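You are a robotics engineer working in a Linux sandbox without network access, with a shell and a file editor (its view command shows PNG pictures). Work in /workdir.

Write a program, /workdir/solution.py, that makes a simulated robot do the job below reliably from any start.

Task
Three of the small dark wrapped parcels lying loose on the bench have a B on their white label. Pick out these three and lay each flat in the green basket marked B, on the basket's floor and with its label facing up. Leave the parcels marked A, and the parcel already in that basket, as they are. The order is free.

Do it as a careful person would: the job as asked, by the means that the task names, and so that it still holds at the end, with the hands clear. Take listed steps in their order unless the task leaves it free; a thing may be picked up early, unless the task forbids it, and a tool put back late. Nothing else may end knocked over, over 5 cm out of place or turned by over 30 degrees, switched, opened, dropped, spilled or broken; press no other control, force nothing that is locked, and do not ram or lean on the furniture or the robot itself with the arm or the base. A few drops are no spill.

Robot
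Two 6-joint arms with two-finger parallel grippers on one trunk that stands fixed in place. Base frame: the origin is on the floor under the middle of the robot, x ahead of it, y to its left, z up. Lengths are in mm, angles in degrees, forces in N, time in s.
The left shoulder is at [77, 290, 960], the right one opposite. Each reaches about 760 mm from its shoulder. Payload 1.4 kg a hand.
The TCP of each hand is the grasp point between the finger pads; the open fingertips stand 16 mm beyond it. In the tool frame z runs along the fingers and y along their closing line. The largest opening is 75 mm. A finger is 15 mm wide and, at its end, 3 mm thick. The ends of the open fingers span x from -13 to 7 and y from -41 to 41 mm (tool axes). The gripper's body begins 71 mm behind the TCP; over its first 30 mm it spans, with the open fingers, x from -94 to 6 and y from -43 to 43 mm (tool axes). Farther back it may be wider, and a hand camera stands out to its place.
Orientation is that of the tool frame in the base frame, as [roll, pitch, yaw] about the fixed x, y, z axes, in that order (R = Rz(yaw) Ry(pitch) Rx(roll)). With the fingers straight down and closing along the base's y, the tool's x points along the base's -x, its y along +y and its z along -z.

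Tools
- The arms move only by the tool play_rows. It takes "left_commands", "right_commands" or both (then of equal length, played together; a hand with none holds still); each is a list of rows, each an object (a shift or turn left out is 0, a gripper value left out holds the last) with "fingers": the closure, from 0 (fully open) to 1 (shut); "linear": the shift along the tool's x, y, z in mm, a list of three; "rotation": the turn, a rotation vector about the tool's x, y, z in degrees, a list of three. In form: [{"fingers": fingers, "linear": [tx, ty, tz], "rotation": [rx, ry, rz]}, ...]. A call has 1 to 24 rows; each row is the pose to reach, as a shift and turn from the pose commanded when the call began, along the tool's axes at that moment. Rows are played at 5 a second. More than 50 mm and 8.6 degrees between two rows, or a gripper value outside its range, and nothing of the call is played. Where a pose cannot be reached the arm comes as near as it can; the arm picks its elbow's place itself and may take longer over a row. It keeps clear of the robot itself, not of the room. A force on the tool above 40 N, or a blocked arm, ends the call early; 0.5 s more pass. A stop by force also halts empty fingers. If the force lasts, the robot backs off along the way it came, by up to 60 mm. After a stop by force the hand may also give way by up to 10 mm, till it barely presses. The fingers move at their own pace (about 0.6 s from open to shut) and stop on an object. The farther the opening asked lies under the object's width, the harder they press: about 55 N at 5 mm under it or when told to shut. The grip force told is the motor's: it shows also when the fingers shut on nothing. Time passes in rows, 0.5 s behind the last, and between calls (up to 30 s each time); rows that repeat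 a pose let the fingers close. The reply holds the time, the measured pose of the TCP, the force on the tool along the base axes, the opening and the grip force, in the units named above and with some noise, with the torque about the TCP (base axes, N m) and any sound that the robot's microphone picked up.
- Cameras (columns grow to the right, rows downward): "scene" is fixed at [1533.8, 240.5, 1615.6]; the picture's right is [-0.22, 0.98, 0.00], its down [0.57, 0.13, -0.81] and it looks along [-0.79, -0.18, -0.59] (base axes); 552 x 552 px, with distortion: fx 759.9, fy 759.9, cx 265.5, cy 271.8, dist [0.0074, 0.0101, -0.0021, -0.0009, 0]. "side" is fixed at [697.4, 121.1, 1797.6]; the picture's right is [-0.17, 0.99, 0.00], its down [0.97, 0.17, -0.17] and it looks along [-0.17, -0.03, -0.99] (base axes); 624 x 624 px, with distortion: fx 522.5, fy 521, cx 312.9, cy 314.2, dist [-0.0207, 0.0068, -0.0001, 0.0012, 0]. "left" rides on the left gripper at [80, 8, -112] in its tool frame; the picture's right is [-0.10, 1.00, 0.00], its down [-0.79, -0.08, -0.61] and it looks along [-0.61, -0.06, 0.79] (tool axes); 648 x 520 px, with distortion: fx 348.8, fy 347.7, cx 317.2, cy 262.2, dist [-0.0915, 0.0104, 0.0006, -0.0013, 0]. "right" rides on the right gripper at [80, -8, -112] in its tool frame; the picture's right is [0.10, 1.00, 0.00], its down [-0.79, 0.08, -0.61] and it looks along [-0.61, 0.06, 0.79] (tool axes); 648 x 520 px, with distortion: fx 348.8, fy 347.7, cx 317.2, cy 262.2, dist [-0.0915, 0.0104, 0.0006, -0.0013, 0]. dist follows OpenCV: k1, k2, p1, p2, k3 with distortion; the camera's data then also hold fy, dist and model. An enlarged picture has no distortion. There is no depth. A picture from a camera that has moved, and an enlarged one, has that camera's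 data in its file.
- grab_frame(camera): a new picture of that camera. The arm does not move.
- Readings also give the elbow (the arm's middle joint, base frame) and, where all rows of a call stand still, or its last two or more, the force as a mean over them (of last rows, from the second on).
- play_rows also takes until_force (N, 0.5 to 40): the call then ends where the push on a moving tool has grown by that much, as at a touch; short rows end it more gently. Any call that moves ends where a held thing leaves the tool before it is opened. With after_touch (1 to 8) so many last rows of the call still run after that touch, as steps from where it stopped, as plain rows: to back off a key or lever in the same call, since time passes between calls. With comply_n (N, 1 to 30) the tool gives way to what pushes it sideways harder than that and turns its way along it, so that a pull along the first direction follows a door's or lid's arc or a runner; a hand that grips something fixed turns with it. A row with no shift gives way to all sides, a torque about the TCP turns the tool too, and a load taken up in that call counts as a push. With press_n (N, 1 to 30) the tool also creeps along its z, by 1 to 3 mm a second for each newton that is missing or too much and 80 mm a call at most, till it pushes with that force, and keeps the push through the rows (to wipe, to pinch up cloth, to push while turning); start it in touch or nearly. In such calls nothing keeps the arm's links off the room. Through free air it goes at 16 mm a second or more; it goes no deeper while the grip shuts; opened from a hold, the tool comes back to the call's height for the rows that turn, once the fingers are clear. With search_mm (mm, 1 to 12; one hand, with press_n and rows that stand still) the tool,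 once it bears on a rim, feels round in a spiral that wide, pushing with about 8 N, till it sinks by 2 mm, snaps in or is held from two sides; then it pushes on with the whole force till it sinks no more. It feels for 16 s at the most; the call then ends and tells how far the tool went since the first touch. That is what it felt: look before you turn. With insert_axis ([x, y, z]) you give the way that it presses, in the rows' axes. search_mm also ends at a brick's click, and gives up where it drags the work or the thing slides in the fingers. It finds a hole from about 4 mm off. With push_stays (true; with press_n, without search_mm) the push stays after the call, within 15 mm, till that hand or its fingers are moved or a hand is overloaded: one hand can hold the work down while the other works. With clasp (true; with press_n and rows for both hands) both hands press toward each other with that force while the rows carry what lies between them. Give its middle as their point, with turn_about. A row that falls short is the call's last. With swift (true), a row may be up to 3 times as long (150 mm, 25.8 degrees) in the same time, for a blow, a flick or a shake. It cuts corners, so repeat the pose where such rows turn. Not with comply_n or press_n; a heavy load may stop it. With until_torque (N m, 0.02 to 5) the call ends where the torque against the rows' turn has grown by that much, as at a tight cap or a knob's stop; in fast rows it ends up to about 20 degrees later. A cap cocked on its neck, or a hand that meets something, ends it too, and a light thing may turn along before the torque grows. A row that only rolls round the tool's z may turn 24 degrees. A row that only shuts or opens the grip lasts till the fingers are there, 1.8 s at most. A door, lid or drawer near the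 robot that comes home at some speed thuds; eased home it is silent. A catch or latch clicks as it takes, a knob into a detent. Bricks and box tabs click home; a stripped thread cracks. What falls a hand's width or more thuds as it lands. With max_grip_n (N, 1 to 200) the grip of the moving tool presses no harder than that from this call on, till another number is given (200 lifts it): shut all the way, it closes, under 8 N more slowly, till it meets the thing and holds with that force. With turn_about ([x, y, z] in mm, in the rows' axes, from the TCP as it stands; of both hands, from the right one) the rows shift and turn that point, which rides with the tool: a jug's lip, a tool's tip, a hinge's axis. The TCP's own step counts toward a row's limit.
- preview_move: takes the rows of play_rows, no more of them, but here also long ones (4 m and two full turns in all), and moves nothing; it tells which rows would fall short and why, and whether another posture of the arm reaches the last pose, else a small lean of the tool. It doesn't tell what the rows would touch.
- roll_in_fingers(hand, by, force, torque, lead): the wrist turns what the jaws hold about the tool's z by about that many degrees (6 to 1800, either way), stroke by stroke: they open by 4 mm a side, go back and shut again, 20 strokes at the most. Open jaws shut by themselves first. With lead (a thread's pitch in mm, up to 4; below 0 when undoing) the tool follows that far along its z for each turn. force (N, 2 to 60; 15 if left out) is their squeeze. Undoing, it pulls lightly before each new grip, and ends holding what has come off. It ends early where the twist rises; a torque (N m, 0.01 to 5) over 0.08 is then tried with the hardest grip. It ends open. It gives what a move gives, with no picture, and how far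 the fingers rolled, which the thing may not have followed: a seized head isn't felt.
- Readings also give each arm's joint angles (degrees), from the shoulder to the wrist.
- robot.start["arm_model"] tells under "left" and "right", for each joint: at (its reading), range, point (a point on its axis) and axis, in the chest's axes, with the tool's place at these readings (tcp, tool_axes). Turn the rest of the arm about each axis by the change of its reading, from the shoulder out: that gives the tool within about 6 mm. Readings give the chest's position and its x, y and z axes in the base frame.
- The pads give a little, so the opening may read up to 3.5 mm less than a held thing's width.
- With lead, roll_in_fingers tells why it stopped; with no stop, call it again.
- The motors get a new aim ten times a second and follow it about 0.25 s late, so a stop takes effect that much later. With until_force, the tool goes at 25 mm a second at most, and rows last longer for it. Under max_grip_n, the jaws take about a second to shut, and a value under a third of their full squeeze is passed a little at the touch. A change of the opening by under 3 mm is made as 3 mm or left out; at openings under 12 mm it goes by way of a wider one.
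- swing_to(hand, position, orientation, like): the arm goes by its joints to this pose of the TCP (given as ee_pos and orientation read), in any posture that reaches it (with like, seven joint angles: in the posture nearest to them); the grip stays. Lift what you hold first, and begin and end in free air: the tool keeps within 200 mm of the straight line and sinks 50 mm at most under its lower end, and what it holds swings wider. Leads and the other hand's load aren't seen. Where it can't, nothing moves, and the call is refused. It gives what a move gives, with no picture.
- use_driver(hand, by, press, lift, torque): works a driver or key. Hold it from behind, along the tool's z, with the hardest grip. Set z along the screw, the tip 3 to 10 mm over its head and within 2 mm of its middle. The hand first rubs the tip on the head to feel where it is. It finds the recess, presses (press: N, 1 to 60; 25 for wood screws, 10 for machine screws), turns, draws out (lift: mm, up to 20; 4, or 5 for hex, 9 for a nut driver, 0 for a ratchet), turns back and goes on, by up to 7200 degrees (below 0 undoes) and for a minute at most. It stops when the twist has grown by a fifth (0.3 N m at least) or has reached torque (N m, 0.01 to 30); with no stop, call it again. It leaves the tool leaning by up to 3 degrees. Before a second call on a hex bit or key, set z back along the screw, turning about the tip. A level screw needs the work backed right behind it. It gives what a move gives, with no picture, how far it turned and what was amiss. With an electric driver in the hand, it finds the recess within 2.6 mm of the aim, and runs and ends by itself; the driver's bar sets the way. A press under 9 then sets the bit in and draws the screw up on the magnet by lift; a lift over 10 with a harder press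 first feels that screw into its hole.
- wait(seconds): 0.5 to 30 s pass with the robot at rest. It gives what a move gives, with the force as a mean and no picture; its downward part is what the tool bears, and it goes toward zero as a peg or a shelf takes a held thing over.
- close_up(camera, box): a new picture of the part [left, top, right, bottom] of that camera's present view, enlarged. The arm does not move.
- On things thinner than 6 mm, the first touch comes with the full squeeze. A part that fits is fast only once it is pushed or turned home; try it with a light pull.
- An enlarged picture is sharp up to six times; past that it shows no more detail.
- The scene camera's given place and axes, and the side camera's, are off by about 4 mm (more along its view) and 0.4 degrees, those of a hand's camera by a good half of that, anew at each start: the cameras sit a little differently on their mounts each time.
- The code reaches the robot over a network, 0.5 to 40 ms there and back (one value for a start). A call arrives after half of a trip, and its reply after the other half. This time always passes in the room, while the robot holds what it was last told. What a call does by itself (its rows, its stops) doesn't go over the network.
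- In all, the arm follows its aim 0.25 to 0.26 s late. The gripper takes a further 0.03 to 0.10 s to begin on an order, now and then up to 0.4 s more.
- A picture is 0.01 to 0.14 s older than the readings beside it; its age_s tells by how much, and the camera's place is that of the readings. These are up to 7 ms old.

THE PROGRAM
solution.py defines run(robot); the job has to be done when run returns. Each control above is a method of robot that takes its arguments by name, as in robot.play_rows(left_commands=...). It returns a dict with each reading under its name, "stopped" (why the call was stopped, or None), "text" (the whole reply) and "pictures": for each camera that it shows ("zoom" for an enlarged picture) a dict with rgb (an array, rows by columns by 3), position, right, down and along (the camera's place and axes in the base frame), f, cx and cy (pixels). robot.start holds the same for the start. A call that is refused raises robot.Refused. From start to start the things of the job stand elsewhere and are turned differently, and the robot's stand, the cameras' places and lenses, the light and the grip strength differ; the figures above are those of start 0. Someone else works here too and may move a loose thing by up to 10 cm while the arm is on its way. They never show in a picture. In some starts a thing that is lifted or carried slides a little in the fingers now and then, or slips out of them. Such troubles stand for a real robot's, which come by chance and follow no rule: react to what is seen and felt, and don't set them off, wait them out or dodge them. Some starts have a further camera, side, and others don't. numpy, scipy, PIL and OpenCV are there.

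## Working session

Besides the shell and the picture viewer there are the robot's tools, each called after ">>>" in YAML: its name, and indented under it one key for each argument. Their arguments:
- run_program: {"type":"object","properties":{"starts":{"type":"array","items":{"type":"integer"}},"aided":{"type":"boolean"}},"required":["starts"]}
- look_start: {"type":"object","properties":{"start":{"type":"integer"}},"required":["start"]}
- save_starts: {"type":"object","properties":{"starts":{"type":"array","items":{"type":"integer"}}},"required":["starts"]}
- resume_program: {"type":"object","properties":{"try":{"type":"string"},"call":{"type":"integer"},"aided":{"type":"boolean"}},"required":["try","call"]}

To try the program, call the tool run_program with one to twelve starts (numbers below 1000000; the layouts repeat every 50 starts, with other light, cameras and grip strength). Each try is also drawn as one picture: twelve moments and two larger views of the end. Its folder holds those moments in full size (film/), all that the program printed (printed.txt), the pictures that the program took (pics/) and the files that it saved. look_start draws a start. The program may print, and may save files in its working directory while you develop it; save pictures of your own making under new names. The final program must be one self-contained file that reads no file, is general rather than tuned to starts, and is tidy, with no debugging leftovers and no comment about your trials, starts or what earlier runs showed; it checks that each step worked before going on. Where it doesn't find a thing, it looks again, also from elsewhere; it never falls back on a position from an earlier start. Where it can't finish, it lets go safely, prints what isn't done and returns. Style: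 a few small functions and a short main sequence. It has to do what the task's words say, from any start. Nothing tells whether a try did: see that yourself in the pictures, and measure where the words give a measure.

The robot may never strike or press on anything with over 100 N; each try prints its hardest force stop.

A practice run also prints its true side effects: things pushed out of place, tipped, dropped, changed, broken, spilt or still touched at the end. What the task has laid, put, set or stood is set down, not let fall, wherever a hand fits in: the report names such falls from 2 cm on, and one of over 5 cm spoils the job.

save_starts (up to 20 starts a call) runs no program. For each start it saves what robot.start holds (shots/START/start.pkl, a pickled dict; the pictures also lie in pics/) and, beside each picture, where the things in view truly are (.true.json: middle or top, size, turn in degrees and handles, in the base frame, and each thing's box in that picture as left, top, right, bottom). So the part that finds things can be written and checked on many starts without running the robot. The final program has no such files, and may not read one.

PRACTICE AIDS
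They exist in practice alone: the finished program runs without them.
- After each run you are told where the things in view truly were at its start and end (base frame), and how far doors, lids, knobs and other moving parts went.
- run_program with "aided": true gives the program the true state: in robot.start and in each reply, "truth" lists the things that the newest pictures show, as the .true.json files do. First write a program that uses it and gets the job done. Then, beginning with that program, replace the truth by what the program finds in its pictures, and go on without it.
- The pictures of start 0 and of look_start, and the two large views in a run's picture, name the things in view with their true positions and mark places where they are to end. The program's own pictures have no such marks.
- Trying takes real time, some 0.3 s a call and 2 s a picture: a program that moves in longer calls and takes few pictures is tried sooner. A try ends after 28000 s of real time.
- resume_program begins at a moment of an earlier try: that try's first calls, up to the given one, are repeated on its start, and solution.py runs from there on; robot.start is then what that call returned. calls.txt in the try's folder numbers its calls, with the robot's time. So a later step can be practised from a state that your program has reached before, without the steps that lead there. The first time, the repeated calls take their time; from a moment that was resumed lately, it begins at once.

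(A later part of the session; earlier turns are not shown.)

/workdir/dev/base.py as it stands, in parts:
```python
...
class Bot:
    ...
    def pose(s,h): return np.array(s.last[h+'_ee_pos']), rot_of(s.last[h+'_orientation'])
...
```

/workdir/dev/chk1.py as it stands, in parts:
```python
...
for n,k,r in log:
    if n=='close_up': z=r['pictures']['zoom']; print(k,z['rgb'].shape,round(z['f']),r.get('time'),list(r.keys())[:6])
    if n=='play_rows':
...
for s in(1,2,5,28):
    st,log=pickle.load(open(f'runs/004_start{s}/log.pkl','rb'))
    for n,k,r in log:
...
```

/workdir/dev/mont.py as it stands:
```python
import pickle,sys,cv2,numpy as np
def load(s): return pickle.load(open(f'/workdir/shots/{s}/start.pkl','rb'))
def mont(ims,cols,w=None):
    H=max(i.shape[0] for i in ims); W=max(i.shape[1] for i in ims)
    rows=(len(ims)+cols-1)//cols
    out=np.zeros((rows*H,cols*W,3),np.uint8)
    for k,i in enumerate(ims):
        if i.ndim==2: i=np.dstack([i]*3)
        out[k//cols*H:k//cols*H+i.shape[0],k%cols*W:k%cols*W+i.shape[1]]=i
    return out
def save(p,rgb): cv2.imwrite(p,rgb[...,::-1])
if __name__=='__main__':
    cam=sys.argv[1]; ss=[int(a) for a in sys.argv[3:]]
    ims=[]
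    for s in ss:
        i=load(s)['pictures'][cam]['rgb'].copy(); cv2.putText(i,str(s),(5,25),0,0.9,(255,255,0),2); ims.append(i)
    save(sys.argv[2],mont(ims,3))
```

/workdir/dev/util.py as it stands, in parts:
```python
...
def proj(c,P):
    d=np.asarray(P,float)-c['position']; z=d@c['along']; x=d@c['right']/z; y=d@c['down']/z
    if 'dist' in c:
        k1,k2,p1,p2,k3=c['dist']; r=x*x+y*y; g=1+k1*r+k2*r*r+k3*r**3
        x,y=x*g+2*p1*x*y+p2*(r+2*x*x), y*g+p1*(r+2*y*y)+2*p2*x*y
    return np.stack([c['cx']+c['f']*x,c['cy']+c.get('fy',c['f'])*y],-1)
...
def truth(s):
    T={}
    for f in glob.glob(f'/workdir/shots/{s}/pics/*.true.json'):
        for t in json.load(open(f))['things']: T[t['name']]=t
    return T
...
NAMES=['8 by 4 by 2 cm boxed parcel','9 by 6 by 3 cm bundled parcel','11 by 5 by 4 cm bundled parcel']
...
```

View /workdir/view/patches.png

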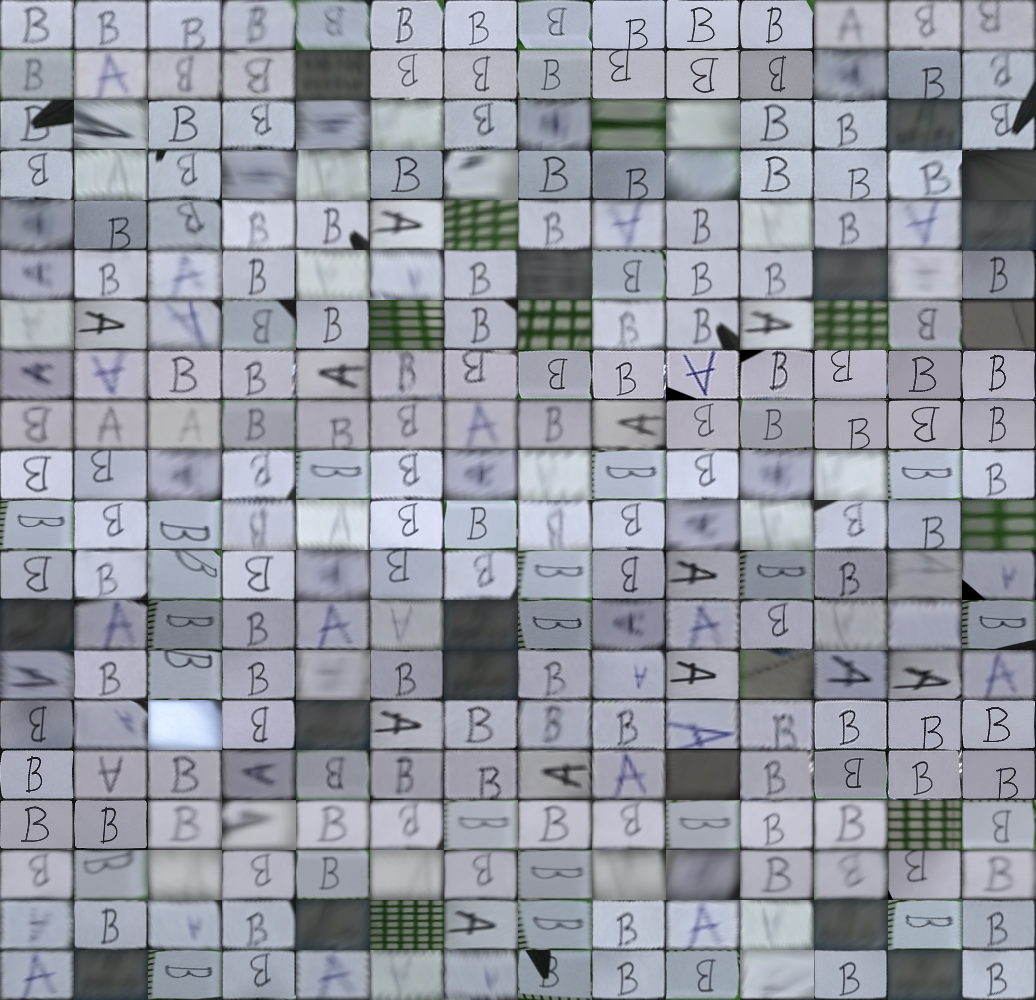

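```bash
cd /workdir && cat > src/a_geometry.py <<'EOF'
"""Lay the three loose parcels marked B flat, label up, into the green basket marked B.

Lengths are in mm and angles in degrees, in the robot's base frame. A pose is a point and a
rotation matrix; the geometry takes whole arrays of poses at once.
"""
from dataclasses import dataclass, replace
from itertools import product

import cv2
import numpy as np
from scipy.ndimage import map_coordinates
from scipy.optimize import least_squares
from scipy.spatial.transform import Rotation

WANTED = 3                      # parcels to be put into the basket
BENCH, FLOOR, RIM = 750, 754, 847   # heights of the bench, the basket's floor and its rim
CARRY = 920                     # height of the TCP from which all it holds clears the rim
GRIP_FORCE = 22                 # N, gentle enough for a light carton
OPENING = 75

# The parcel formats: length, width and height, and the label's length and width.
FORMATS = [((78, 44, 23), (52.5, 33.2)), ((86, 57, 33), (52, 34.3)),
           ((109, 50, 42), (60.8, 31.1)), ((131, 71, 48), (60, 38))]
# Level sections of the basket's outside: height, half length, half width, corner radius.
SECTIONS = np.vstack([np.linspace((750.5, 143.3, 105.1, 18), (830, 157.9, 119.5, 18), 12),
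                      [(830.5, 170.5, 134.5, 32.5), (838.7, 169.1, 133.1, 31.1),
                       (843.5, 165.1, 129.1, 27.1), (845, 170, 46, 3), (850, 165, 46, 3)]])

SHOULDER = {'left': np.array([60., 300, 960]), 'right': np.array([60., -300, 960])}
UPPER_ARM, FOREARM, WRIST, SHOULDER_OFFSET = 264, 252.3, 74, 20
TCP_FROM_WRIST = np.array([44.3, 0, 166.3])
JOINT_RANGE = np.array([(-110, -25, 14, -86, -80, -114), (110, 115, 145, 86, 80, 114)])
PAD = np.array([-6., 0, 5])     # middle of the grip in the tool frame
UP = np.array([0., 0, 1])


class Setback(Exception):
    """A step did not work; the hand is safe and the bench has to be looked at again."""


# ---------------------------------------------------------------- geometry

def unit(vectors):
    return vectors / (np.linalg.norm(vectors, axis=-1, keepdims=True) + 1e-12)


def inverse(R):
    return np.swapaxes(R, -1, -2)


def apply(R, vectors):
    return (R @ np.asarray(vectors, float)[..., None])[..., 0]


def spin(axis, angle):
    """Rotation about the x, y or z axis (0, 1, 2)."""
    i, j = (axis + 1) % 3, (axis + 2) % 3
    R = np.zeros(np.shape(angle) + (3, 3))
    R[..., axis, axis] = 1
    R[..., i, i] = R[..., j, j] = np.cos(np.radians(angle))
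    R[..., j, i] = np.sin(np.radians(angle))
    R[..., i, j] = -R[..., j, i]
    return R


def turn(vector):
    return Rotation.from_rotvec(vector, degrees=True).as_matrix()


def turn_vector(R):
    return Rotation.from_matrix(R).as_rotvec(degrees=True)


def bearing(vectors):
    return np.degrees(np.arctan2(vectors[..., 1], vectors[..., 0]))


def tool(yaw, lean=0, roll=0):
    """Fingers down, then leant forward along yaw and rolled to the left of it."""
    return spin(2, yaw) @ spin(0, roll) @ spin(1, 180 - lean)


def chain(corners, step):
    """Points about a step apart along a line through the corners."""
    corners = np.array(corners, float)
    return np.vstack([np.linspace(a, b, int(np.linalg.norm(b - a) / step) + 1, endpoint=False)
                      for a, b in zip(corners, corners[1:])] + [corners[-1:]])


def corner_gap(a, b):
    """Signed distance from the region a < 0 and b < 0."""
    return np.sqrt(np.maximum(a, 0) ** 2 + np.maximum(b, 0) ** 2) + np.minimum(np.maximum(a, b), 0)


def rounded_gap(points, half_length, half_width, radius):
    """Signed distance, seen from above, from a rectangle with round corners."""
    return corner_gap(np.abs(points[..., 0]) - half_length + radius,
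                      np.abs(points[..., 1]) - half_width + radius) - radius


@dataclass(eq=False)
class Basket:
    p: np.ndarray               # its middle, at height 0
    R: np.ndarray

    def gap(self, points):
        """Signed distance of points from its walls."""
        local = (points - self.p) @ self.R
        inside = np.minimum(local[..., 2] - FLOOR, 85) / 6 - rounded_gap(local, 140, 103.5, 16)
        outside = rounded_gap(local, 171, 134.5, 32)
        return corner_gap(np.maximum(inside, outside), local[..., 2] - RIM)

    def holds(self, point):
        return rounded_gap((point - self.p) @ self.R, 155, 119, 25) < 0


@dataclass(eq=False)
class Parcel:
    p: np.ndarray               # middle of its top, with the label
    R: np.ndarray               # x along it, z out of the label
    size: tuple
    label: tuple = None
    settled: bool = False       # known to lie as it should in the basket

    def gap(self, points):
        local = (points - self.p[..., None, :]) @ self.R
        return corner_gap(rounded_gap(local, self.size[0] / 2, self.size[1] / 2, 6), local[..., 2])

    def outline(self):
        """Points round its bottom and the corners of its top."""
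        length, width, height = self.size
        top = np.array([(1, 1, 0), (-1, 1, 0), (-1, -1, 0), (1, -1, 0), (1, 1, 0)])
        top = top * (length / 2 - 1, width / 2 - 1, 0)
        points = np.vstack([top[:4], chain(top - height * UP, 30)[1:]])
        return self.p[..., None, :] + points @ inverse(self.R)

    def tilt(self):
        return np.degrees(np.arccos(min(self.R[2, 2], 1)))

    def carried(self, p, R):
        """This parcel, given in the tool frame, when the tool is at the pose."""
        return replace(self, p=p + apply(R, self.p), R=R @ self.R)


def pose_of(side, joints):
    """The tool's pose for six joint angles; the elbow is straight at 0."""
    swing, shoulder, elbow, wrist, roll, twist = np.moveaxis(joints, -1, 0)
    arm = SHOULDER_OFFSET * np.array([1., 0, 0])
    pitch = 0
    for joint, length in ((shoulder, UPPER_ARM), (elbow, FOREARM), (wrist, WRIST)):
        pitch = pitch + joint
        arm = arm + length * spin(1, pitch)[..., 2]
    R = spin(2, swing) @ spin(1, pitch) @ spin(0, roll) @ spin(2, twist)
    return SHOULDER[side] + apply(spin(2, swing), arm) + R @ TCP_FROM_WRIST, R


def joints_of(side, p, R):
    """The joint angles for a pose; the elbow's comes out below 0 where it is out of reach."""
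    wrist = p - R @ TCP_FROM_WRIST - SHOULDER[side]
    M = spin(2, -bearing(wrist)) @ R
    pitch = np.arctan2(M[..., 0, 2], M[..., 2, 2]) % (2 * np.pi)
    out = np.hypot(wrist[..., 0], wrist[..., 1]) - SHOULDER_OFFSET - WRIST * np.sin(pitch)
    up = wrist[..., 2] - WRIST * np.cos(pitch)
    cosine = (out ** 2 + up ** 2 - UPPER_ARM ** 2 - FOREARM ** 2) / (2 * UPPER_ARM * FOREARM)
    elbow = np.arccos(np.clip(cosine, -1, 1)) - np.maximum(cosine - 1, 0)
    shoulder = np.arctan2(out, up) - np.arctan2(FOREARM * np.sin(elbow),
                                                UPPER_ARM + FOREARM * np.cos(elbow))
    return np.degrees(np.stack([np.radians(bearing(wrist)), shoulder, elbow, pitch - shoulder - elbow,
                                -np.arcsin(M[..., 1, 2]), np.arctan2(M[..., 1, 0], M[..., 1, 1])], -1))


def hand_points(opening):
    """Points on the fingers, body and camera in the tool frame, and the radius round each."""
    finger = np.vstack([chain([(-12, 3, 16), (-62, 23, -42), (-93, 27, -54), (5, 27, -54), (5, 3, 16)], 17),
                        [(5, 27, -66), (5, 0, 16), (-12, 0, 16), (5, 0, -4), (-26, 0, -4)]])
    body = chain([(-94, 14, -72), (-94, 43, -72), (6, 43, -72), (6, 14, -72)], 30)
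    half = np.vstack([finger, body]) + np.multiply.outer(
        np.asarray(opening) / 2, [(0, 1, 0)] * len(finger) + [(0, 0, 0)] * len(body))
    camera = np.linspace((6, 0, -119), (86, 0, -119), 6) + 0 * half[..., :1, :]
    points = np.concatenate([half, half * (1, -1, 1), camera], -2)
    return points, np.r_[np.zeros(2 * half.shape[-2]), 9, 9, 9, 9, 11, 17]


EOF
cat > src/b_vision.py <<'EOF'
# ---------------------------------------------------------------- pictures

class View:
    """A picture without its distortion, and the pose of its camera."""

    def __init__(self, picture):
        self.K = np.array([(picture['f'], 0, picture['cx']),
                           (0, picture.get('fy', picture['f']), picture['cy']), (0, 0, 1)])
        self.p = np.array(picture['position'], float)
        self.R = np.column_stack([picture['right'], picture['down'], picture['along']])
        rgb = picture['rgb']
        if 'dist' in picture:
            rgb = cv2.undistort(rgb, self.K, np.array(picture['dist'], float))
        self.grey = cv2.cvtColor(rgb, cv2.COLOR_RGB2GRAY).astype(np.float32)
        red, green, blue = cv2.split(cv2.GaussianBlur(rgb, (0, 0), 0.8).astype(np.float32))
        self.green = (green - np.maximum(red, blue)) / (green + 12)

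    def project(self, points):
        seen = (points - self.p) @ self.R @ self.K.T
        return seen[..., :2] / np.maximum(seen[..., 2:], 1)

    def rays(self, pixels):
        """Directions of pixels in the camera's axes."""
        return np.insert(np.asarray(pixels, float), 2, 1, -1) @ np.linalg.inv(self.K).T

    def cast(self, pixels, point, normal=UP):
        """Where the pixels lie on a plane that faces the camera."""
        rays = self.rays(pixels) @ self.R.T
        return self.p + rays * (((point - self.p) @ normal) / np.minimum(rays @ normal, -1e-3))[..., None]


def sample(image, pixels):
    return map_coordinates(image, [pixels[..., 1], pixels[..., 0]], order=1, mode='nearest')


def green_blobs(view):
    mask = cv2.morphologyEx(np.uint8(view.green > 0.13), cv2.MORPH_OPEN, np.ones((3, 3), np.uint8))
    contours, _ = cv2.findContours(mask, cv2.RETR_EXTERNAL, cv2.CHAIN_APPROX_NONE)
    return [contour[:, 0].astype(float) for contour in contours if cv2.contourArea(contour) > 400]


def green_edge(view, blobs):
    """Pixels where the blobs stand out against the bench, and the outward direction at each."""
    pixels = np.vstack([blob[::4] for blob in blobs])
    along = np.vstack([(np.roll(blob, -3, 0) - np.roll(blob, 3, 0))[::4] for blob in blobs])
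    outward = unit(along[:, ::-1] * (-1, 1))
    lit = np.median(view.grey[view.green > 0.13])
    clear = ((pixels > 5).all(1) & (pixels + 6 < view.grey.shape[::-1]).all(1)
             & (sample(view.grey, pixels + 4 * outward) > 0.9 * lit)
             & (sample(view.green, pixels + 9 * outward) < 0.1))
    return pixels[clear], outward[clear]


def fit_outline(view, edge, placed, mean, cov):
    """Refine an estimate so that the basket's outline falls on the green edge.

    placed(x) gives the camera's pose and the basket for the unknowns x. Returns their new mean
    and covariance, and how many edge pixels agree with them.
    """
    def gaps(x, pixels):
        p, R, basket = placed(x)
        rays = view.rays(pixels) @ R.T
        reach = (SECTIONS[:, 0] - p[2]) / np.minimum(rays[:, 2:], -0.02)
        points = (p - basket.p + rays[:, None] * reach[..., None]) @ basket.R
        return rounded_gap(points, *SECTIONS[:, 1:].T).min(1)

    def residuals(x):
        miss = gaps(x, pixels) / mm_per_pixel / tolerance
        return np.r_[0.3 * np.sign(miss) * np.sqrt(np.log1p(miss ** 2)), whiten @ (x - mean)]

    pixels, outward = edge
    whiten, x = np.linalg.inv(np.linalg.cholesky(cov)), mean
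    for tolerance in (25, 10, 4, 1.5):
        least = np.linalg.norm(placed(x)[0] - placed(x)[2].p - RIM * UP) / view.K[0, 0] / 2
        mm_per_pixel = np.maximum(np.abs(gaps(x, pixels + outward) - gaps(x, pixels)), least)
        fit = least_squares(residuals, x, max_nfev=25)
        x = fit.x
    agree = np.sum(np.abs(gaps(x, pixels) / mm_per_pixel) < 2)
    return x, np.linalg.inv(fit.jac.T @ fit.jac), agree


def find_basket(view):
    """The green basket nearest to the robot, as a fixed camera sees it, or None."""
    def placed(x):
        return view.p, view.R, Basket(np.array([x[0], x[1], 0]), spin(2, x[2]))

    def middle(blob):
        return view.cast((blob.min(0) + blob.max(0)) / 2, (BENCH + RIM) / 2 * UP)

    for blob in sorted(green_blobs(view), key=lambda blob: np.linalg.norm(middle(blob))):
        edge = green_edge(view, [blob])
        if len(edge[0]) > 30:
            fits = [fit_outline(view, edge, placed, np.r_[middle(blob)[:2], yaw], 40 ** 2 * np.eye(3))
                    for yaw in (0, 60, -60)]
            x, _, agree = max(fits, key=lambda fit: fit[2])
            if agree > 0.5 * len(edge[0]):
                return placed(x)[2]
    return None


def sharpen(grey, quad):
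    """Move the sides of a bright quadrangle onto its edges; also tells how clear those are."""
    middle = quad.mean(0)
    white = np.percentile(sample(grey, middle + np.linspace(0.2, 0.8, 6)[:, None, None] * (quad - middle)), 65)
    lines, clear = [], []
    for a, b in zip(quad, np.roll(quad, -1, 0)):
        outward = unit((b - a)[::-1] * (1, -1))
        outward *= np.sign(outward @ (a - middle))
        across = np.linspace(-1, 1, 25) * (2.5 + 0.03 * np.linalg.norm(b - a))
        side = np.linspace(a, b, 26)[2:-2]
        profiles = sample(grey, side[:, None] + across[:, None] * outward)
        step = (profiles[:, -8:].min(1) < 0.62 * white) & (profiles[:, :6].max(1) > 0.85 * white)
        if step.sum() < 5:
            return quad, 0
        drop = -np.diff(profiles)
        drop = np.maximum(drop - 0.5 * np.abs(drop.max(1, keepdims=True)), 1e-9)
        edge = side + (drop @ (across[1:] + across[:-1]) / 2 / drop.sum(1))[:, None] * outward
        dx, dy, x, y = cv2.fitLine(np.float32(edge[step]), cv2.DIST_HUBER, 0.4, 0.01, 0.01).ravel()
        lines.append(np.array([dy, -dx, dx * y - dy * x], float))
        clear.append(np.mean(step & (np.abs(edge @ lines[-1][:2] + lines[-1][2]) < across[-1] / 4)))
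    corners = np.cross(np.roll(lines, 1, 0), lines)
    return corners[:, :2] / (corners[:, 2:] + 1e-12), (min(clear) + np.mean(clear)) / 2


def find_labels(view):
    """The corners of all bright quadrangles that stand on something darker."""
    smooth, found = cv2.GaussianBlur(view.grey, (0, 0), 0.6), []
    for level in np.geomspace(55, 215, 14):
        for contour in cv2.findContours(np.uint8(smooth > level), cv2.RETR_LIST, cv2.CHAIN_APPROX_SIMPLE)[0]:
            hull = cv2.convexHull(contour)
            area = cv2.contourArea(hull)
            if len(hull) < 4 or not 200 < area < 0.2 * smooth.size or cv2.contourArea(contour) < 0.65 * area:
                continue
            quad = np.float32(cv2.approxPolyN(hull, 4).reshape(-1, 2))
            if len(quad) == 4 and area > 0.88 * cv2.contourArea(quad):
                quad, clear = sharpen(view.grey, quad.astype(float))
                quad, clear = sharpen(view.grey, quad) if clear > 0.3 else (quad, 0)
                if clear > 0.55:
                    found.append((clear, quad))
    labels = []
    for _, quad in sorted(found, key=lambda entry: -entry[0]):
        if all(cv2.pointPolygonTest(np.float32(other), quad.mean(0), False) < 0 for other in labels):
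            labels.append(quad)
    return labels


def lay_out(view, quad, point, normal=UP):
    """A label's corners, counterclockwise from the start of a long side, in pixels and on a plane."""
    corners = view.cast(quad, point, normal)
    sides = np.roll(corners, -1, 0) - corners
    order = np.arange(4) if np.cross(sides[0], sides[1]) @ normal > 0 else np.array([1, 0, 3, 2])
    if np.linalg.norm(sides[0] - sides[2]) < np.linalg.norm(sides[1] - sides[3]):
        order = np.roll(order, 1)
    return quad[order], corners[order]


def letter_templates(letter):
    """The letter in many sizes, widths and turns."""
    glyph = cv2.putText(np.zeros((160, 160), np.uint8), letter, (30, 130), cv2.FONT_HERSHEY_SIMPLEX, 5, 255, 6)
    left, top, width, height = cv2.boundingRect(glyph)
    templates = []
    for size, aspect, quarter, slant in product((17, 20, 23, 26), (0.55, 0.7, 0.85), range(4), (-10, 0, 10)):
        M = spin(2, 90 * quarter + slant)[:2, :2] * (size * aspect / width, size / height) * 4
        shift = 72 - M @ (left + width / 2, top + height / 2)
        drawn = cv2.resize(cv2.warpAffine(glyph, np.c_[M, shift], (144, 144)), (36, 36), interpolation=cv2.INTER_AREA)
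        templates.append(cv2.GaussianBlur(np.float32(drawn), (0, 0), 1.1))
    return templates


TEMPLATES = {letter: letter_templates(letter) for letter in 'AB'}


def read_letter(view, quad):
    """'A' or 'B' for a label's corners as lay_out orders them, or None."""
    warp = cv2.getPerspectiveTransform(np.float32(quad), np.float32([(-4, 68), (106, 68), (106, -4), (-4, -4)]))
    patch = cv2.warpPerspective(view.grey, warp, (102, 64))
    paper = cv2.morphologyEx(patch, cv2.MORPH_CLOSE, np.ones((11, 11), np.uint8))
    ink = cv2.resize(1 - patch / (paper + 1), None, fx=0.5, fy=0.5, interpolation=cv2.INTER_AREA)
    ink = cv2.GaussianBlur(np.pad(np.maximum(ink - np.median(ink), 0), 8), (0, 0), 0.8)
    match = {letter: max(cv2.matchTemplate(ink, template, cv2.TM_CCOEFF_NORMED).max() for template in templates)
             for letter, templates in TEMPLATES.items()}
    return match


def fit_label(view, quad, size, label, point, normal=UP, height_doubt=4, tilt_doubt=6):
    """The parcel whose label has these corners and lies about in the given plane, and the misfit."""
    def parcel(x):
        return Parcel(corners.mean(0) + R @ x[:3], R @ turn(x[3:]), size, label)

    def residuals(x):
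        found = parcel(x)
        miss = view.project(found.p + model @ found.R.T) - quad
        return np.r_[miss.ravel() / 0.6, x[2] / height_doubt, x[3:5] / tilt_doubt]

    quad, corners = lay_out(view, quad, point, normal)
    along = unit(corners[1] + corners[2] - corners[0] - corners[3])
    R = np.column_stack([along, np.cross(normal, along), normal])
    model = np.array([(-1, -1, 0), (1, -1, 0), (1, 1, 0), (-1, 1, 0)]) * (*label, 0) / 2
    fit = least_squares(residuals, np.zeros(6), max_nfev=30)
    return parcel(fit.x), np.sqrt(2 * fit.cost)


def darkness(view, parcel, label):
    """How much dark wrapper, less bright bench, the parcel would cover round its label, in mm²."""
    mask = np.zeros(view.grey.shape, np.uint8)
    shrunk = replace(parcel, size=np.subtract(parcel.size, (3, 3, 2)))
    cv2.fillConvexPoly(mask, cv2.convexHull(np.int32(view.project(shrunk.outline()).round())), 1)
    cv2.fillConvexPoly(mask, np.int32(label.round()), 0)
    white = np.median(sample(view.grey, (label * 0.75 + label.mean(0) * 0.25)))
    dark = (view.grey[mask > 0] < 0.33 * white) & (view.green[mask > 0] < 0.13)
    return np.sum(2 * dark - 1) * ((parcel.p - view.p) @ view.R[:, 2] / view.K[0, 0]) ** 2


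EOF
cat > dev/t_vis.py <<'EOF'
import sys,time; sys.path.insert(0,'dev')
from util import truth,NAMES,pickle,mont,save
exec(open('src/a_geometry.py').read()+open('src/b_vision.py').read())
np.set_printoptions(suppress=True,precision=1,linewidth=200)
P=[]
for s in(1,2,5,28):
    st,log=pickle.load(open(f'runs/004_start{s}/log.pkl','rb')); T=truth(s)
    for c in('scene','side'):
        t=time.time(); b=find_basket(View(st['pictures'][c])); print(s,c,b.p-np.r_[T['basket']['centre'][:2],0],bearing(b.R[:,0]).round(1),round(time.time()-t,2))
    for n,k,r in log:
        for c,pic in r.get('pictures',{}).items():
            v=View(pic)
            for q in find_labels(v):
                q,C=lay_out(v,q,783*UP); e=np.linalg.norm(C-np.roll(C,-1,0),axis=1)
                if e.min()<20 or e.max()>110: continue
                t=time.time(); m=read_letter(v,q); t=time.time()-t
                im=cv2.warpPerspective(v.grey,cv2.getPerspectiveTransform(np.float32(q),np.float32([[0,48],[72,48],[72,0],[0,0]])),(74,62)).astype(np.uint8); im[50:]=0
                cv2.putText(im,'%.0f %.0f'%(m['A']*100,m['B']*100),(4,60),0,.4,255,1); P.append((m['B']-m['A'],im))
P.sort(key=lambda a:a[0]); print(len(P),t); save('view/patches.png',mont([p[1] for p in P],18))
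EOF
python dev/t_vis.py
```

```text
1 scene [ 1.5 -3.5  0. ] 0.0 0.14
1 side [1.2 8.  0. ] 0.2 0.15
2 scene [ 7.1 -5.3  0. ] -0.2 0.17
2 side [2.1 4.3 0. ] -0.4 0.13
5 scene [-3.  -2.9  0. ] 0.2 0.08
5 side [-2.1 -4.1  0. ] 0.2 0.13Traceback (most recent call last):
  File "/workdir/dev/t_vis.py", line 9, in <module>
    t=time.time(); b=find_basket(View(st['pictures'][c])); print(s,c,b.p-np.r_[T['basket']['centre'][:2],0],bearing(b.R[:,0]).round(1),round(time.time()-t,2))
                                                                     ^^^
AttributeError: 'NoneType' object has no attribute 'p'
```

View /workdir/view/patches.png

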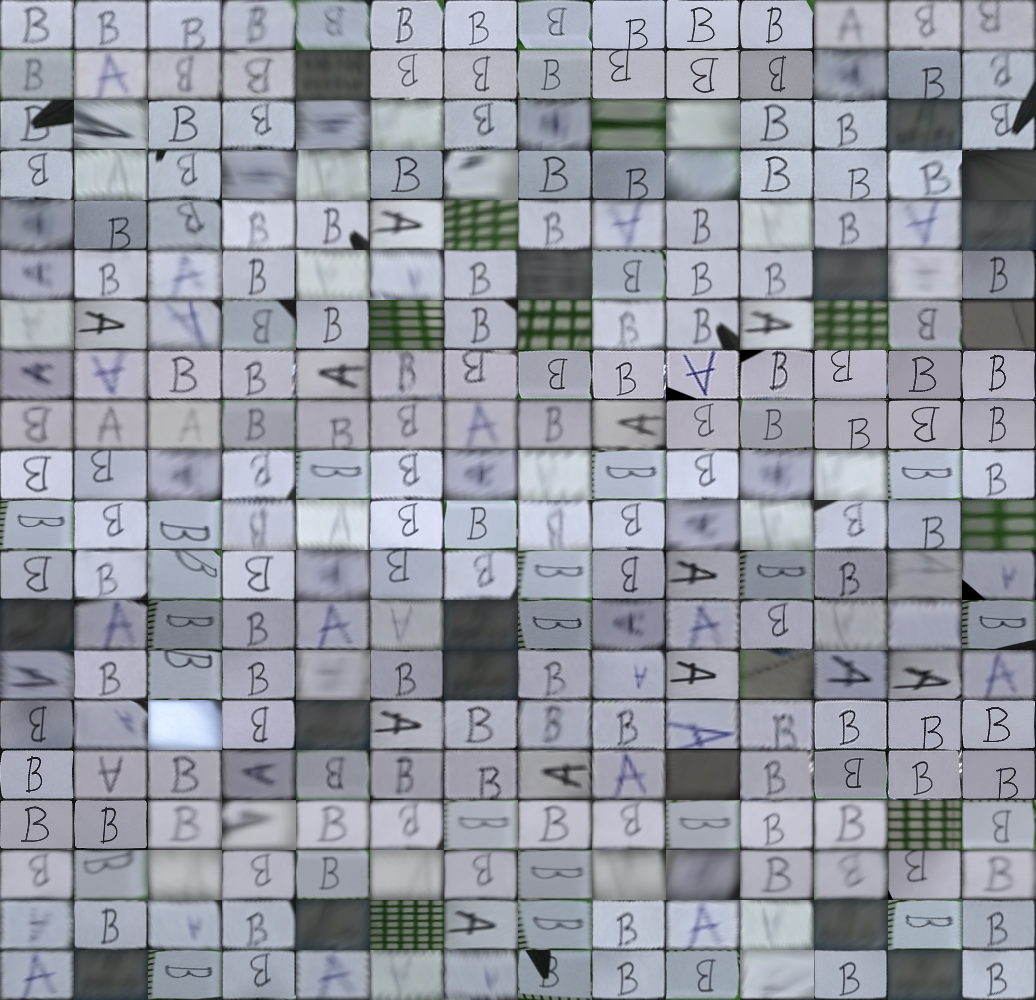

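```bash
cd /workdir && cat > dev/t_bas.py <<'EOF'
import sys,time; sys.path.insert(0,'dev')
from util import truth,NAMES,pickle,mont,save,load
exec(open('src/a_geometry.py').read()+open('src/b_vision.py').read())
np.set_printoptions(suppress=True,precision=1,linewidth=200)
P=[];fo=fit_outline;L=[]
def fit_outline(*a):
    r=fo(*a); L.append((r[2],len(a[1][0]),a[1])); return r
for s in [*range(30),*range(50,60)]:
    st=load(s); T=truth(s); o=str(s)
    for c in('scene','side'):
        L.clear(); v=View(st['pictures'][c]); b=find_basket(v)
        o+=f' | {b.p[:2]-T["basket"]["centre"][:2]} {bearing(b.R[:,0]):.1f}' if b else ' | None'
        o+=f' {max(l[0] for l in L[:3])}/{L[0][1]}' if L else ''
        if b is None or max(l[0] for l in L[:3])<.75*L[0][1]:
            im=st['pictures'][c]['rgb'].copy()
            for l in L:
                for p in l[2][0]: cv2.circle(im,tuple(np.int32(p)),1,(255,0,255),-1)
            P.append(im)
    print(o)
if P: save('view/b.png',mont(P[:6],3))
EOF
python dev/t_bas.py
```

```text
0 | [12.1 -0.9] 0.1 116/121 | [ 3.1 -2.3] -0.1 154/154
1 | [ 1.5 -3.5] 0.0 134/134 | [1.2 8. ] 0.2 99/126
2 | [ 7.1 -5.3] -0.2 172/180 | [2.1 4.3] -0.4 109/140
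3 | [-10.9  -8.5] 0.1 126/126 | [7.1 0.5] 0.0 168/168
4 | [-3.1  6. ] 0.0 157/157 | [-4.1  0.9] -0.2 131/161
5 | [-3.  -2.9] 0.2 119/120 | [-2.1 -4.1] 0.2 127/127
6 | [ 5.5 -9.1] 0.7 98/113 | [4.1 5.4] -0.4 135/184
7 | [-0.9  1.5] 0.2 150/150 | [ 1.4 -1.4] 0.3 120/120
8 | [-1.8 -2.1] 0.3 127/127 | [ 1.6 -3.1] 0.1 173/173
9 | [-5.4  0.4] 0.6 135/135 | [0.8 0.9] -0.3 163/163
10 | [ 1.6 -0.7] 0.0 134/134 | [-7.4  1.4] 0.1 171/171
11 | [-9.  -1.2] 0.2 130/130 | [ 2.6 -6.7] -0.0 199/199
12 | [ 2.2 -0.8] 0.2 172/172 | [ 0.5 -1.1] 0.1 177/208
13 | [9.5 3.7] -0.1 166/166 | [0.8 4.5] -0.1 176/204
14 | [ 1.5 -0.2] 0.2 112/112 | [ 1.7 -3.6] -0.0 122/122
15 | [0.9 7. ] 0.3 122/143 | [-1.3  4. ] 0.0 145/145
16 | [-5.7  6.6] 0.1 104/107 | [5.8 3.8] 0.1 126/126
17 | [1.9 6.8] 0.1 127/139 | [0.6 2. ] -0.2 127/128
18 | [-3.  2.] -0.2 124/124 | [-1.4 -1.3] 0.1 120/120
19 | [1.9 2.9] 0.1 97/97 | [ 2.4 -2.3] -0.3 148/149
20 | [-2.7 -3.4] 0.0 127/127 | [-1.  -0.3] -0.0 152/152
21 | [ 1.6 -3.3] 0.4 111/133 | [-0.5 -1.4] 0.1 191/191
22 | [2.7 3.7] 0.2 139/142 | [-0.6  1. ] 0.0 125/159
23 | [4.5 4.6] 0.6 104/126 | [-2.7  0.8] -0.1 132/160
24 | [-1.3 -2.7] 0.1 153/153 | [-4.4 -3.6] 0.0 172/172
25 | [0.6 6.3] 0.2 107/132 | [1.9 1.5] -0.5 138/138
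26 | [3.4 2.1] 0.3 120/130 | [ 0.8 -0. ] 0.0 169/169
27 | [-0.1  0.3] 0.0 129/129 | [ 1.5 -0.5] -0.5 118/140
28 | None 95/203 | [ 2.4 -5.7] -0.1 201/201
29 | [3.1 2.8] -0.2 146/146 | [-1.9 -2.2] -0.2 207/207
50 | [-8.5 11.2] -1.1 96/126 | [-2.4  3.5] 0.1 146/146
51 | [7.7 7.5] 0.4 134/136 | [ 3.5 -1.9] 0.3 142/142
52 | [ 2.1 -3.1] 0.2 113/113 | [-1.9  0.1] 0.1 136/136
53 | [-4.   1.8] -0.1 132/132 | [-6.6 -0.1] 0.2 184/184
54 | [-1. -4.] 0.3 148/165 | [-1.7 -1.1] -0.1 197/198
55 | [-5.4  1.6] 0.2 129/129 | [-0.9  1. ] 0.1 111/135
56 | [3.8 3. ] -0.3 146/146 | [-3.5  0.6] -0.3 130/156
57 | [-2.9  4.8] 0.1 134/134 | [-0.   1.4] -0.1 190/190
58 | [-12.9  -5. ] -0.4 140/140 | [1.7 5. ] 0.1 164/164
59 | [ 0.4 -4.7] 0.1 92/112 | [-1.6 -0.7] 0.0 141/141
```

View /workdir/view/b.png

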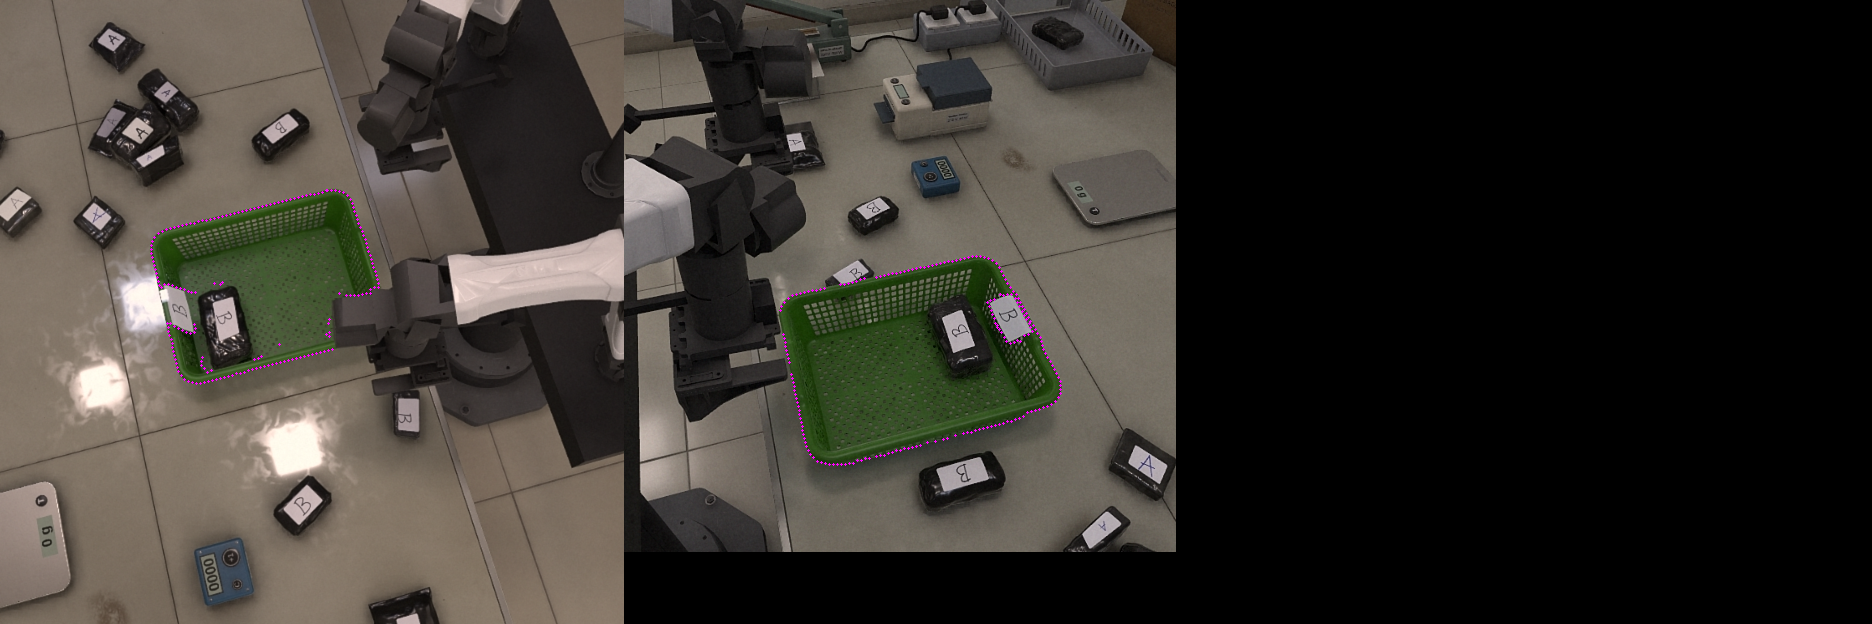

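```bash
cd /workdir && cat > dev/t_bas2.py <<'EOF'
import sys,time; sys.path.insert(0,'dev')
from util import truth,NAMES,pickle,mont,save,load
exec(open('src/a_geometry.py').read()+open('src/b_vision.py').read())
np.set_printoptions(suppress=True,precision=1,linewidth=200)
ls=least_squares
def least_squares(f,x,**k):
    r=ls(f,x,**k); print(r.x,r.nfev,round(r.cost,1)); return r
st=load(28); v=View(st['pictures']['scene']); find_basket(v)
for s in range(30): print(s,np.round(load(s)['pictures']['scene']['position']),np.round(load(s)['pictures']['side']['position']),end=' | ' if s%2==0 else '\n')
EOF
python dev/t_bas2.py
```

```text
[529.3 -25.3   0.2] 19 1.1
[532.5 -25.5  -0.4] 7 2.8
[533.9 -25.2  -0.5] 11 6.2
[533.4 -24.6  -0.7] 22 13.6
[537.4 -19.6  67.9] 23 6.1
[535.  -21.4  67.8] 23 14.5
[532.4 -22.7  67.9] 25 26.7
[531.5 -23.   67.9] 14 42.1
[527.8 -25.4 -66.2] 25 5.6
[530.2 -25.6 -66.4] 25 14.2
[530.1 -26.2 -67.7] 25 26.3
[528.3 -28.2 -68.8] 25 41.4
0 [1534.  240. 1616.] [ 697.  121. 1798.] | 1 [ 916.  533. 1556.] [ 305.   -6. 1807.]
2 [ 383.  614. 1662.] [ 217.  -83. 1816.] | 3 [1040.  534. 1451.] [ 403.  322. 1749.]
4 [ 807. -436. 1598.] [ 711.  398. 1789.] | 5 [1138.  233. 1384.] [ 566.  213. 1783.]
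6 [1410.  452. 1521.] [ 597.  509. 2052.] | 7 [ 956.  429. 1687.] [ 487.  -43. 1889.]
8 [1247.   83. 1455.] [ 752. -145. 1830.] | 9 [1116.   72. 1712.] [ 507. -188. 1886.]
10 [1044.  436. 1613.] [ 607.   35. 1875.] | 11 [1182.  234. 1591.] [ 513.  361. 1825.]
12 [ 560.  668. 1634.] [ 800.  111. 1776.] | 13 [ 973.  196. 1477.] [ 396. -175. 1747.]
14 [ 988.  570. 1487.] [ 529.  -17. 1868.] | 15 [1175.  153. 1356.] [ 715. -203. 1710.]
16 [1170.  477. 1380.] [ 234.  144. 1817.] | 17 [1006.  336. 1476.] [ 554.  -68. 1795.]
18 [1220.  273. 1565.] [ 598.   84. 1891.] | 19 [1232.   -8. 1453.] [ 753.  -39. 1820.]
20 [1023. -171. 1514.] [ 501.  -24. 1805.] | 21 [1223.  -47. 1419.] [ 554.  303. 1812.]
22 [1081.  274. 1347.] [ 362.  249. 2088.] | 23 [1140.  320. 1457.] [ 399.  167. 1784.]
24 [1042.   56. 1635.] [ 453.  -52. 1845.] | 25 [1104.  -32. 1504.] [ 601.  193. 1779.]
26 [1472.  179. 1494.] [ 528.  302. 1714.] | 27 [1077.  104. 1541.] [ 328.  278. 1778.]
28 [ 374. -461. 1528.] [ 649.  101. 1721.] | 29 [ 589.  462. 1588.] [ 484. -260. 1708.]
```

```bash
cd /workdir && python - <<'EOF'
s=open('src/b_vision.py').read()
a=s.index('def find_basket(view):'); b=s.index('def sharpen(')
s=s[:a]+'''def find_basket(view, known=None):
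    """The green basket nearest to the robot in a fixed camera's view, and that camera's error.

    Where the basket is known already, only the camera is corrected. Returns None on failure.
    """
    def placed(x):
        return view.p + x[3:6], turn(x[6:]) @ view.R, Basket(np.r_[x[:2], 0], spin(2, x[2]))

    def middle(blob):
        return view.cast((blob.min(0) + blob.max(0)) / 2, (BENCH + RIM) / 2 * UP)

    cov = np.diag(np.repeat([0.1 if known else 40, 7, 0.3], 3) ** 2)
    for blob in sorted(green_blobs(view), key=lambda blob: np.linalg.norm(middle(blob))):
        edge = green_edge(view, [blob])
        guesses = ([(*known.p[:2], bearing(known.R[:, 0]))] if known
                   else [(*middle(blob)[:2], yaw) for yaw in (0, 60, -60)])
        if len(edge[0]) > 60:
            x, _, agree = max((fit_outline(view, edge, placed, np.r_[guess, np.zeros(6)], cov)
                               for guess in guesses), key=lambda fit: fit[2])
            if agree > 0.5 * len(edge[0]):
                return placed(x)[2], x[3:]
    return None


'''+s[b:]
open('src/b_vision.py','w').write(s)
for f in('dev/t_bas.py','dev/t_vis.py'):
    t=open(f).read().replace("b=find_basket(v)","b,e=find_basket(v)").replace("b=find_basket(View(st['pictures'][c]))","b,e=find_basket(View(st['pictures'][c]))")
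    t=t.replace("if L else ''","+f' {e[:3]}'"); open(f,'w').write(t)
EOF
python dev/t_bas.py | awk 'NR%3==2'; python dev/t_vis.py | tail -1
```

```text
1 | [ 1.9 -3.5] 0.0 134/134 [ 0.3  0.  -0.1] | [3.5 7.8] 0.3 99/126 [ 0.1 -0.1  3.4]
4 | [-3.   7.4] 0.0 157/157 [ 0.2 -0.1  1.3] | [-3.6  2.1] -0.1 131/161 [ 0.2 -0.1 -1.5]
7 | [-0.2  1.9] 0.2 150/150 [ 0.1 -0.1 -0.6] | [ 1.6 -1.4] 0.3 120/120 [ 0.2 -0.  -1. ]
10 | [ 2.5 -0.3] 0.0 134/134 [ 0.3 -0.1 -0.8] | [-7.3  1.8] 0.0 171/171 [ 0.2 -0.1 -2.7]
13 | [11.5  4.7] -0.1 166/166 [ 0.4 -0.3 -3. ] | [1.3 4.8] -0.0 176/204 [0.3 0.  0.7]
16 | [-9.6  0.9] 0.0 107/107 [1.  0.1 3.9] | [4.4 4.8] 0.1 126/126 [ 0.3  0.1 -2.5]
19 | [-0.4  2.1] 0.0 97/97 [ 0.2 -0.3  1.6] | [ 3.5 -1.9] -0.3 149/149 [ 0.1  0.1 -3. ]
22 | [2.  2.4] 0.2 142/142 [ 0.8 -0.2  0.8] | [-0.5  0.9] 0.0 125/159 [ 0.2 -0.2 -0.8]
25 | [-4.8  5.4] -0.0 131/132 [ 0.4 -0.2  6.4] | [2.5 1.3] -0.5 138/138 [ 0.2 -0.2 -0.5]
28 | [-2.   1.9] -0.5 170/203 [ 0.2 -0.3  8.7] | [ 2.6 -6.1] -0.1 201/201 [ 0.1 -0.3 -0.3]
51 | [6.6 5.6] 0.4 136/136 [0.8 0.  1.9] | [ 3.8 -2.1] 0.3 142/142 [ 0.2 -0.   0.4]
54 | [-1.9 -8.9] 0.3 164/165 [-0.   0.3 -6.6] | [-1.1 -2. ] -0.1 197/198 [ 0.4 -0.2  0.4]
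57 | [-4.1  2.8] 0.1 134/134 [ 0.4 -0.4  1.7] | [-1.2  2.8] -0.1 190/190 [ 0.3 -0.1 -2.5]
360 0.08767151832580566
```

View /workdir/view/patches.png

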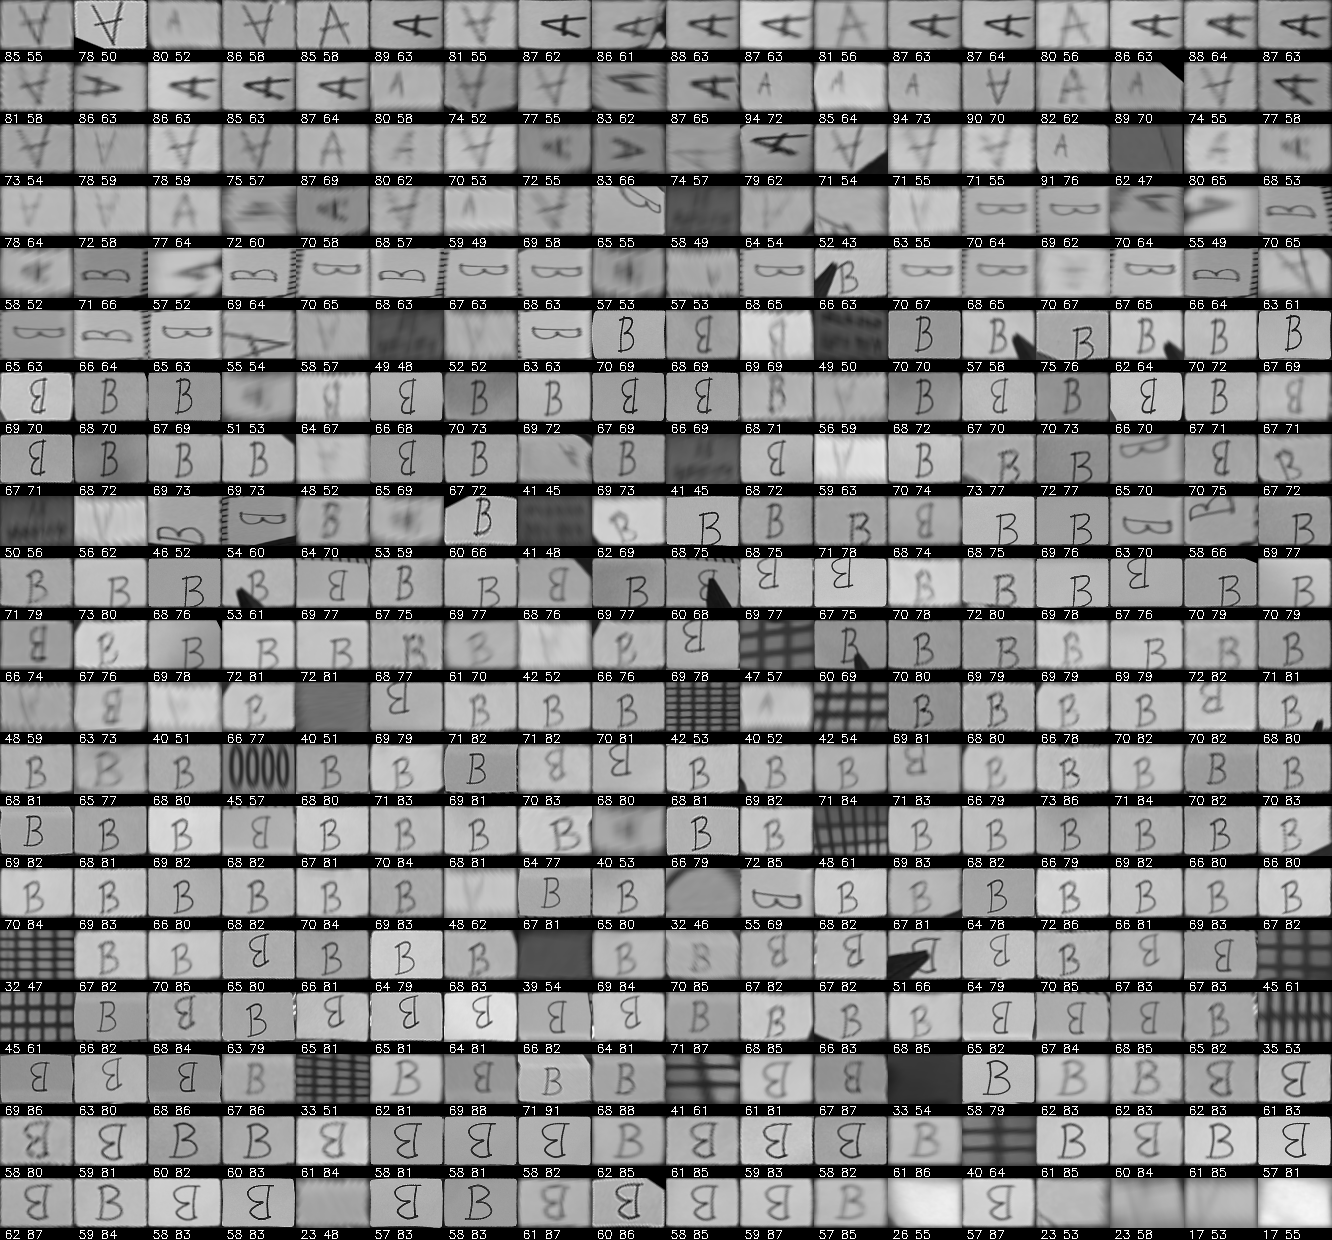

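```bash
cd /workdir && python - <<'EOF'
s=open('src/b_vision.py').read()
a=s.index('def letter_templates('); b=s.index('def read_letter(')
s=s[:a]+'''def letter_templates(strokes, widths):
    """A letter's pen strokes, drawn in many sizes, widths and turns."""
    templates = []
    for size, width, quarter, slant in product((15, 18, 21, 24), widths, range(4), (-8, 0, 8)):
        shape = spin(2, 90 * quarter + slant)[:2, :2] * (size * width, size) * 4
        lines = [np.int32((np.array(stroke) / 10 - 0.5) @ shape.T + 72) for stroke in strokes]
        drawn = cv2.polylines(np.zeros((144, 144), np.float32), lines, False, 1, 3)
        templates.append(cv2.GaussianBlur(drawn, (0, 0), 4)[2::4, 2::4].copy())
    return templates


LETTERS = {'A': letter_templates([[(0, 10), (5, 0), (10, 10)], [(1, 6), (9, 6)]], (0.6, 0.75, 0.9)),
           'B': letter_templates([[(1, 0), (1, 10)], [(0, 0), (6, 0), (8.5, 1.5), (7.5, 3.5), (3.5, 4.7),
                                                      (8.5, 5.8), (10, 7.8), (7, 9.7), (0, 10)]], (0.45, 0.57, 0.7))}


'''+s[b:]
s=s.replace('in TEMPLATES.items()','in LETTERS.items()')
open('src/b_vision.py','w').write(s)
EOF
python dev/t_vis.py | tail -1
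```

```text
360 0.08718585968017578
```

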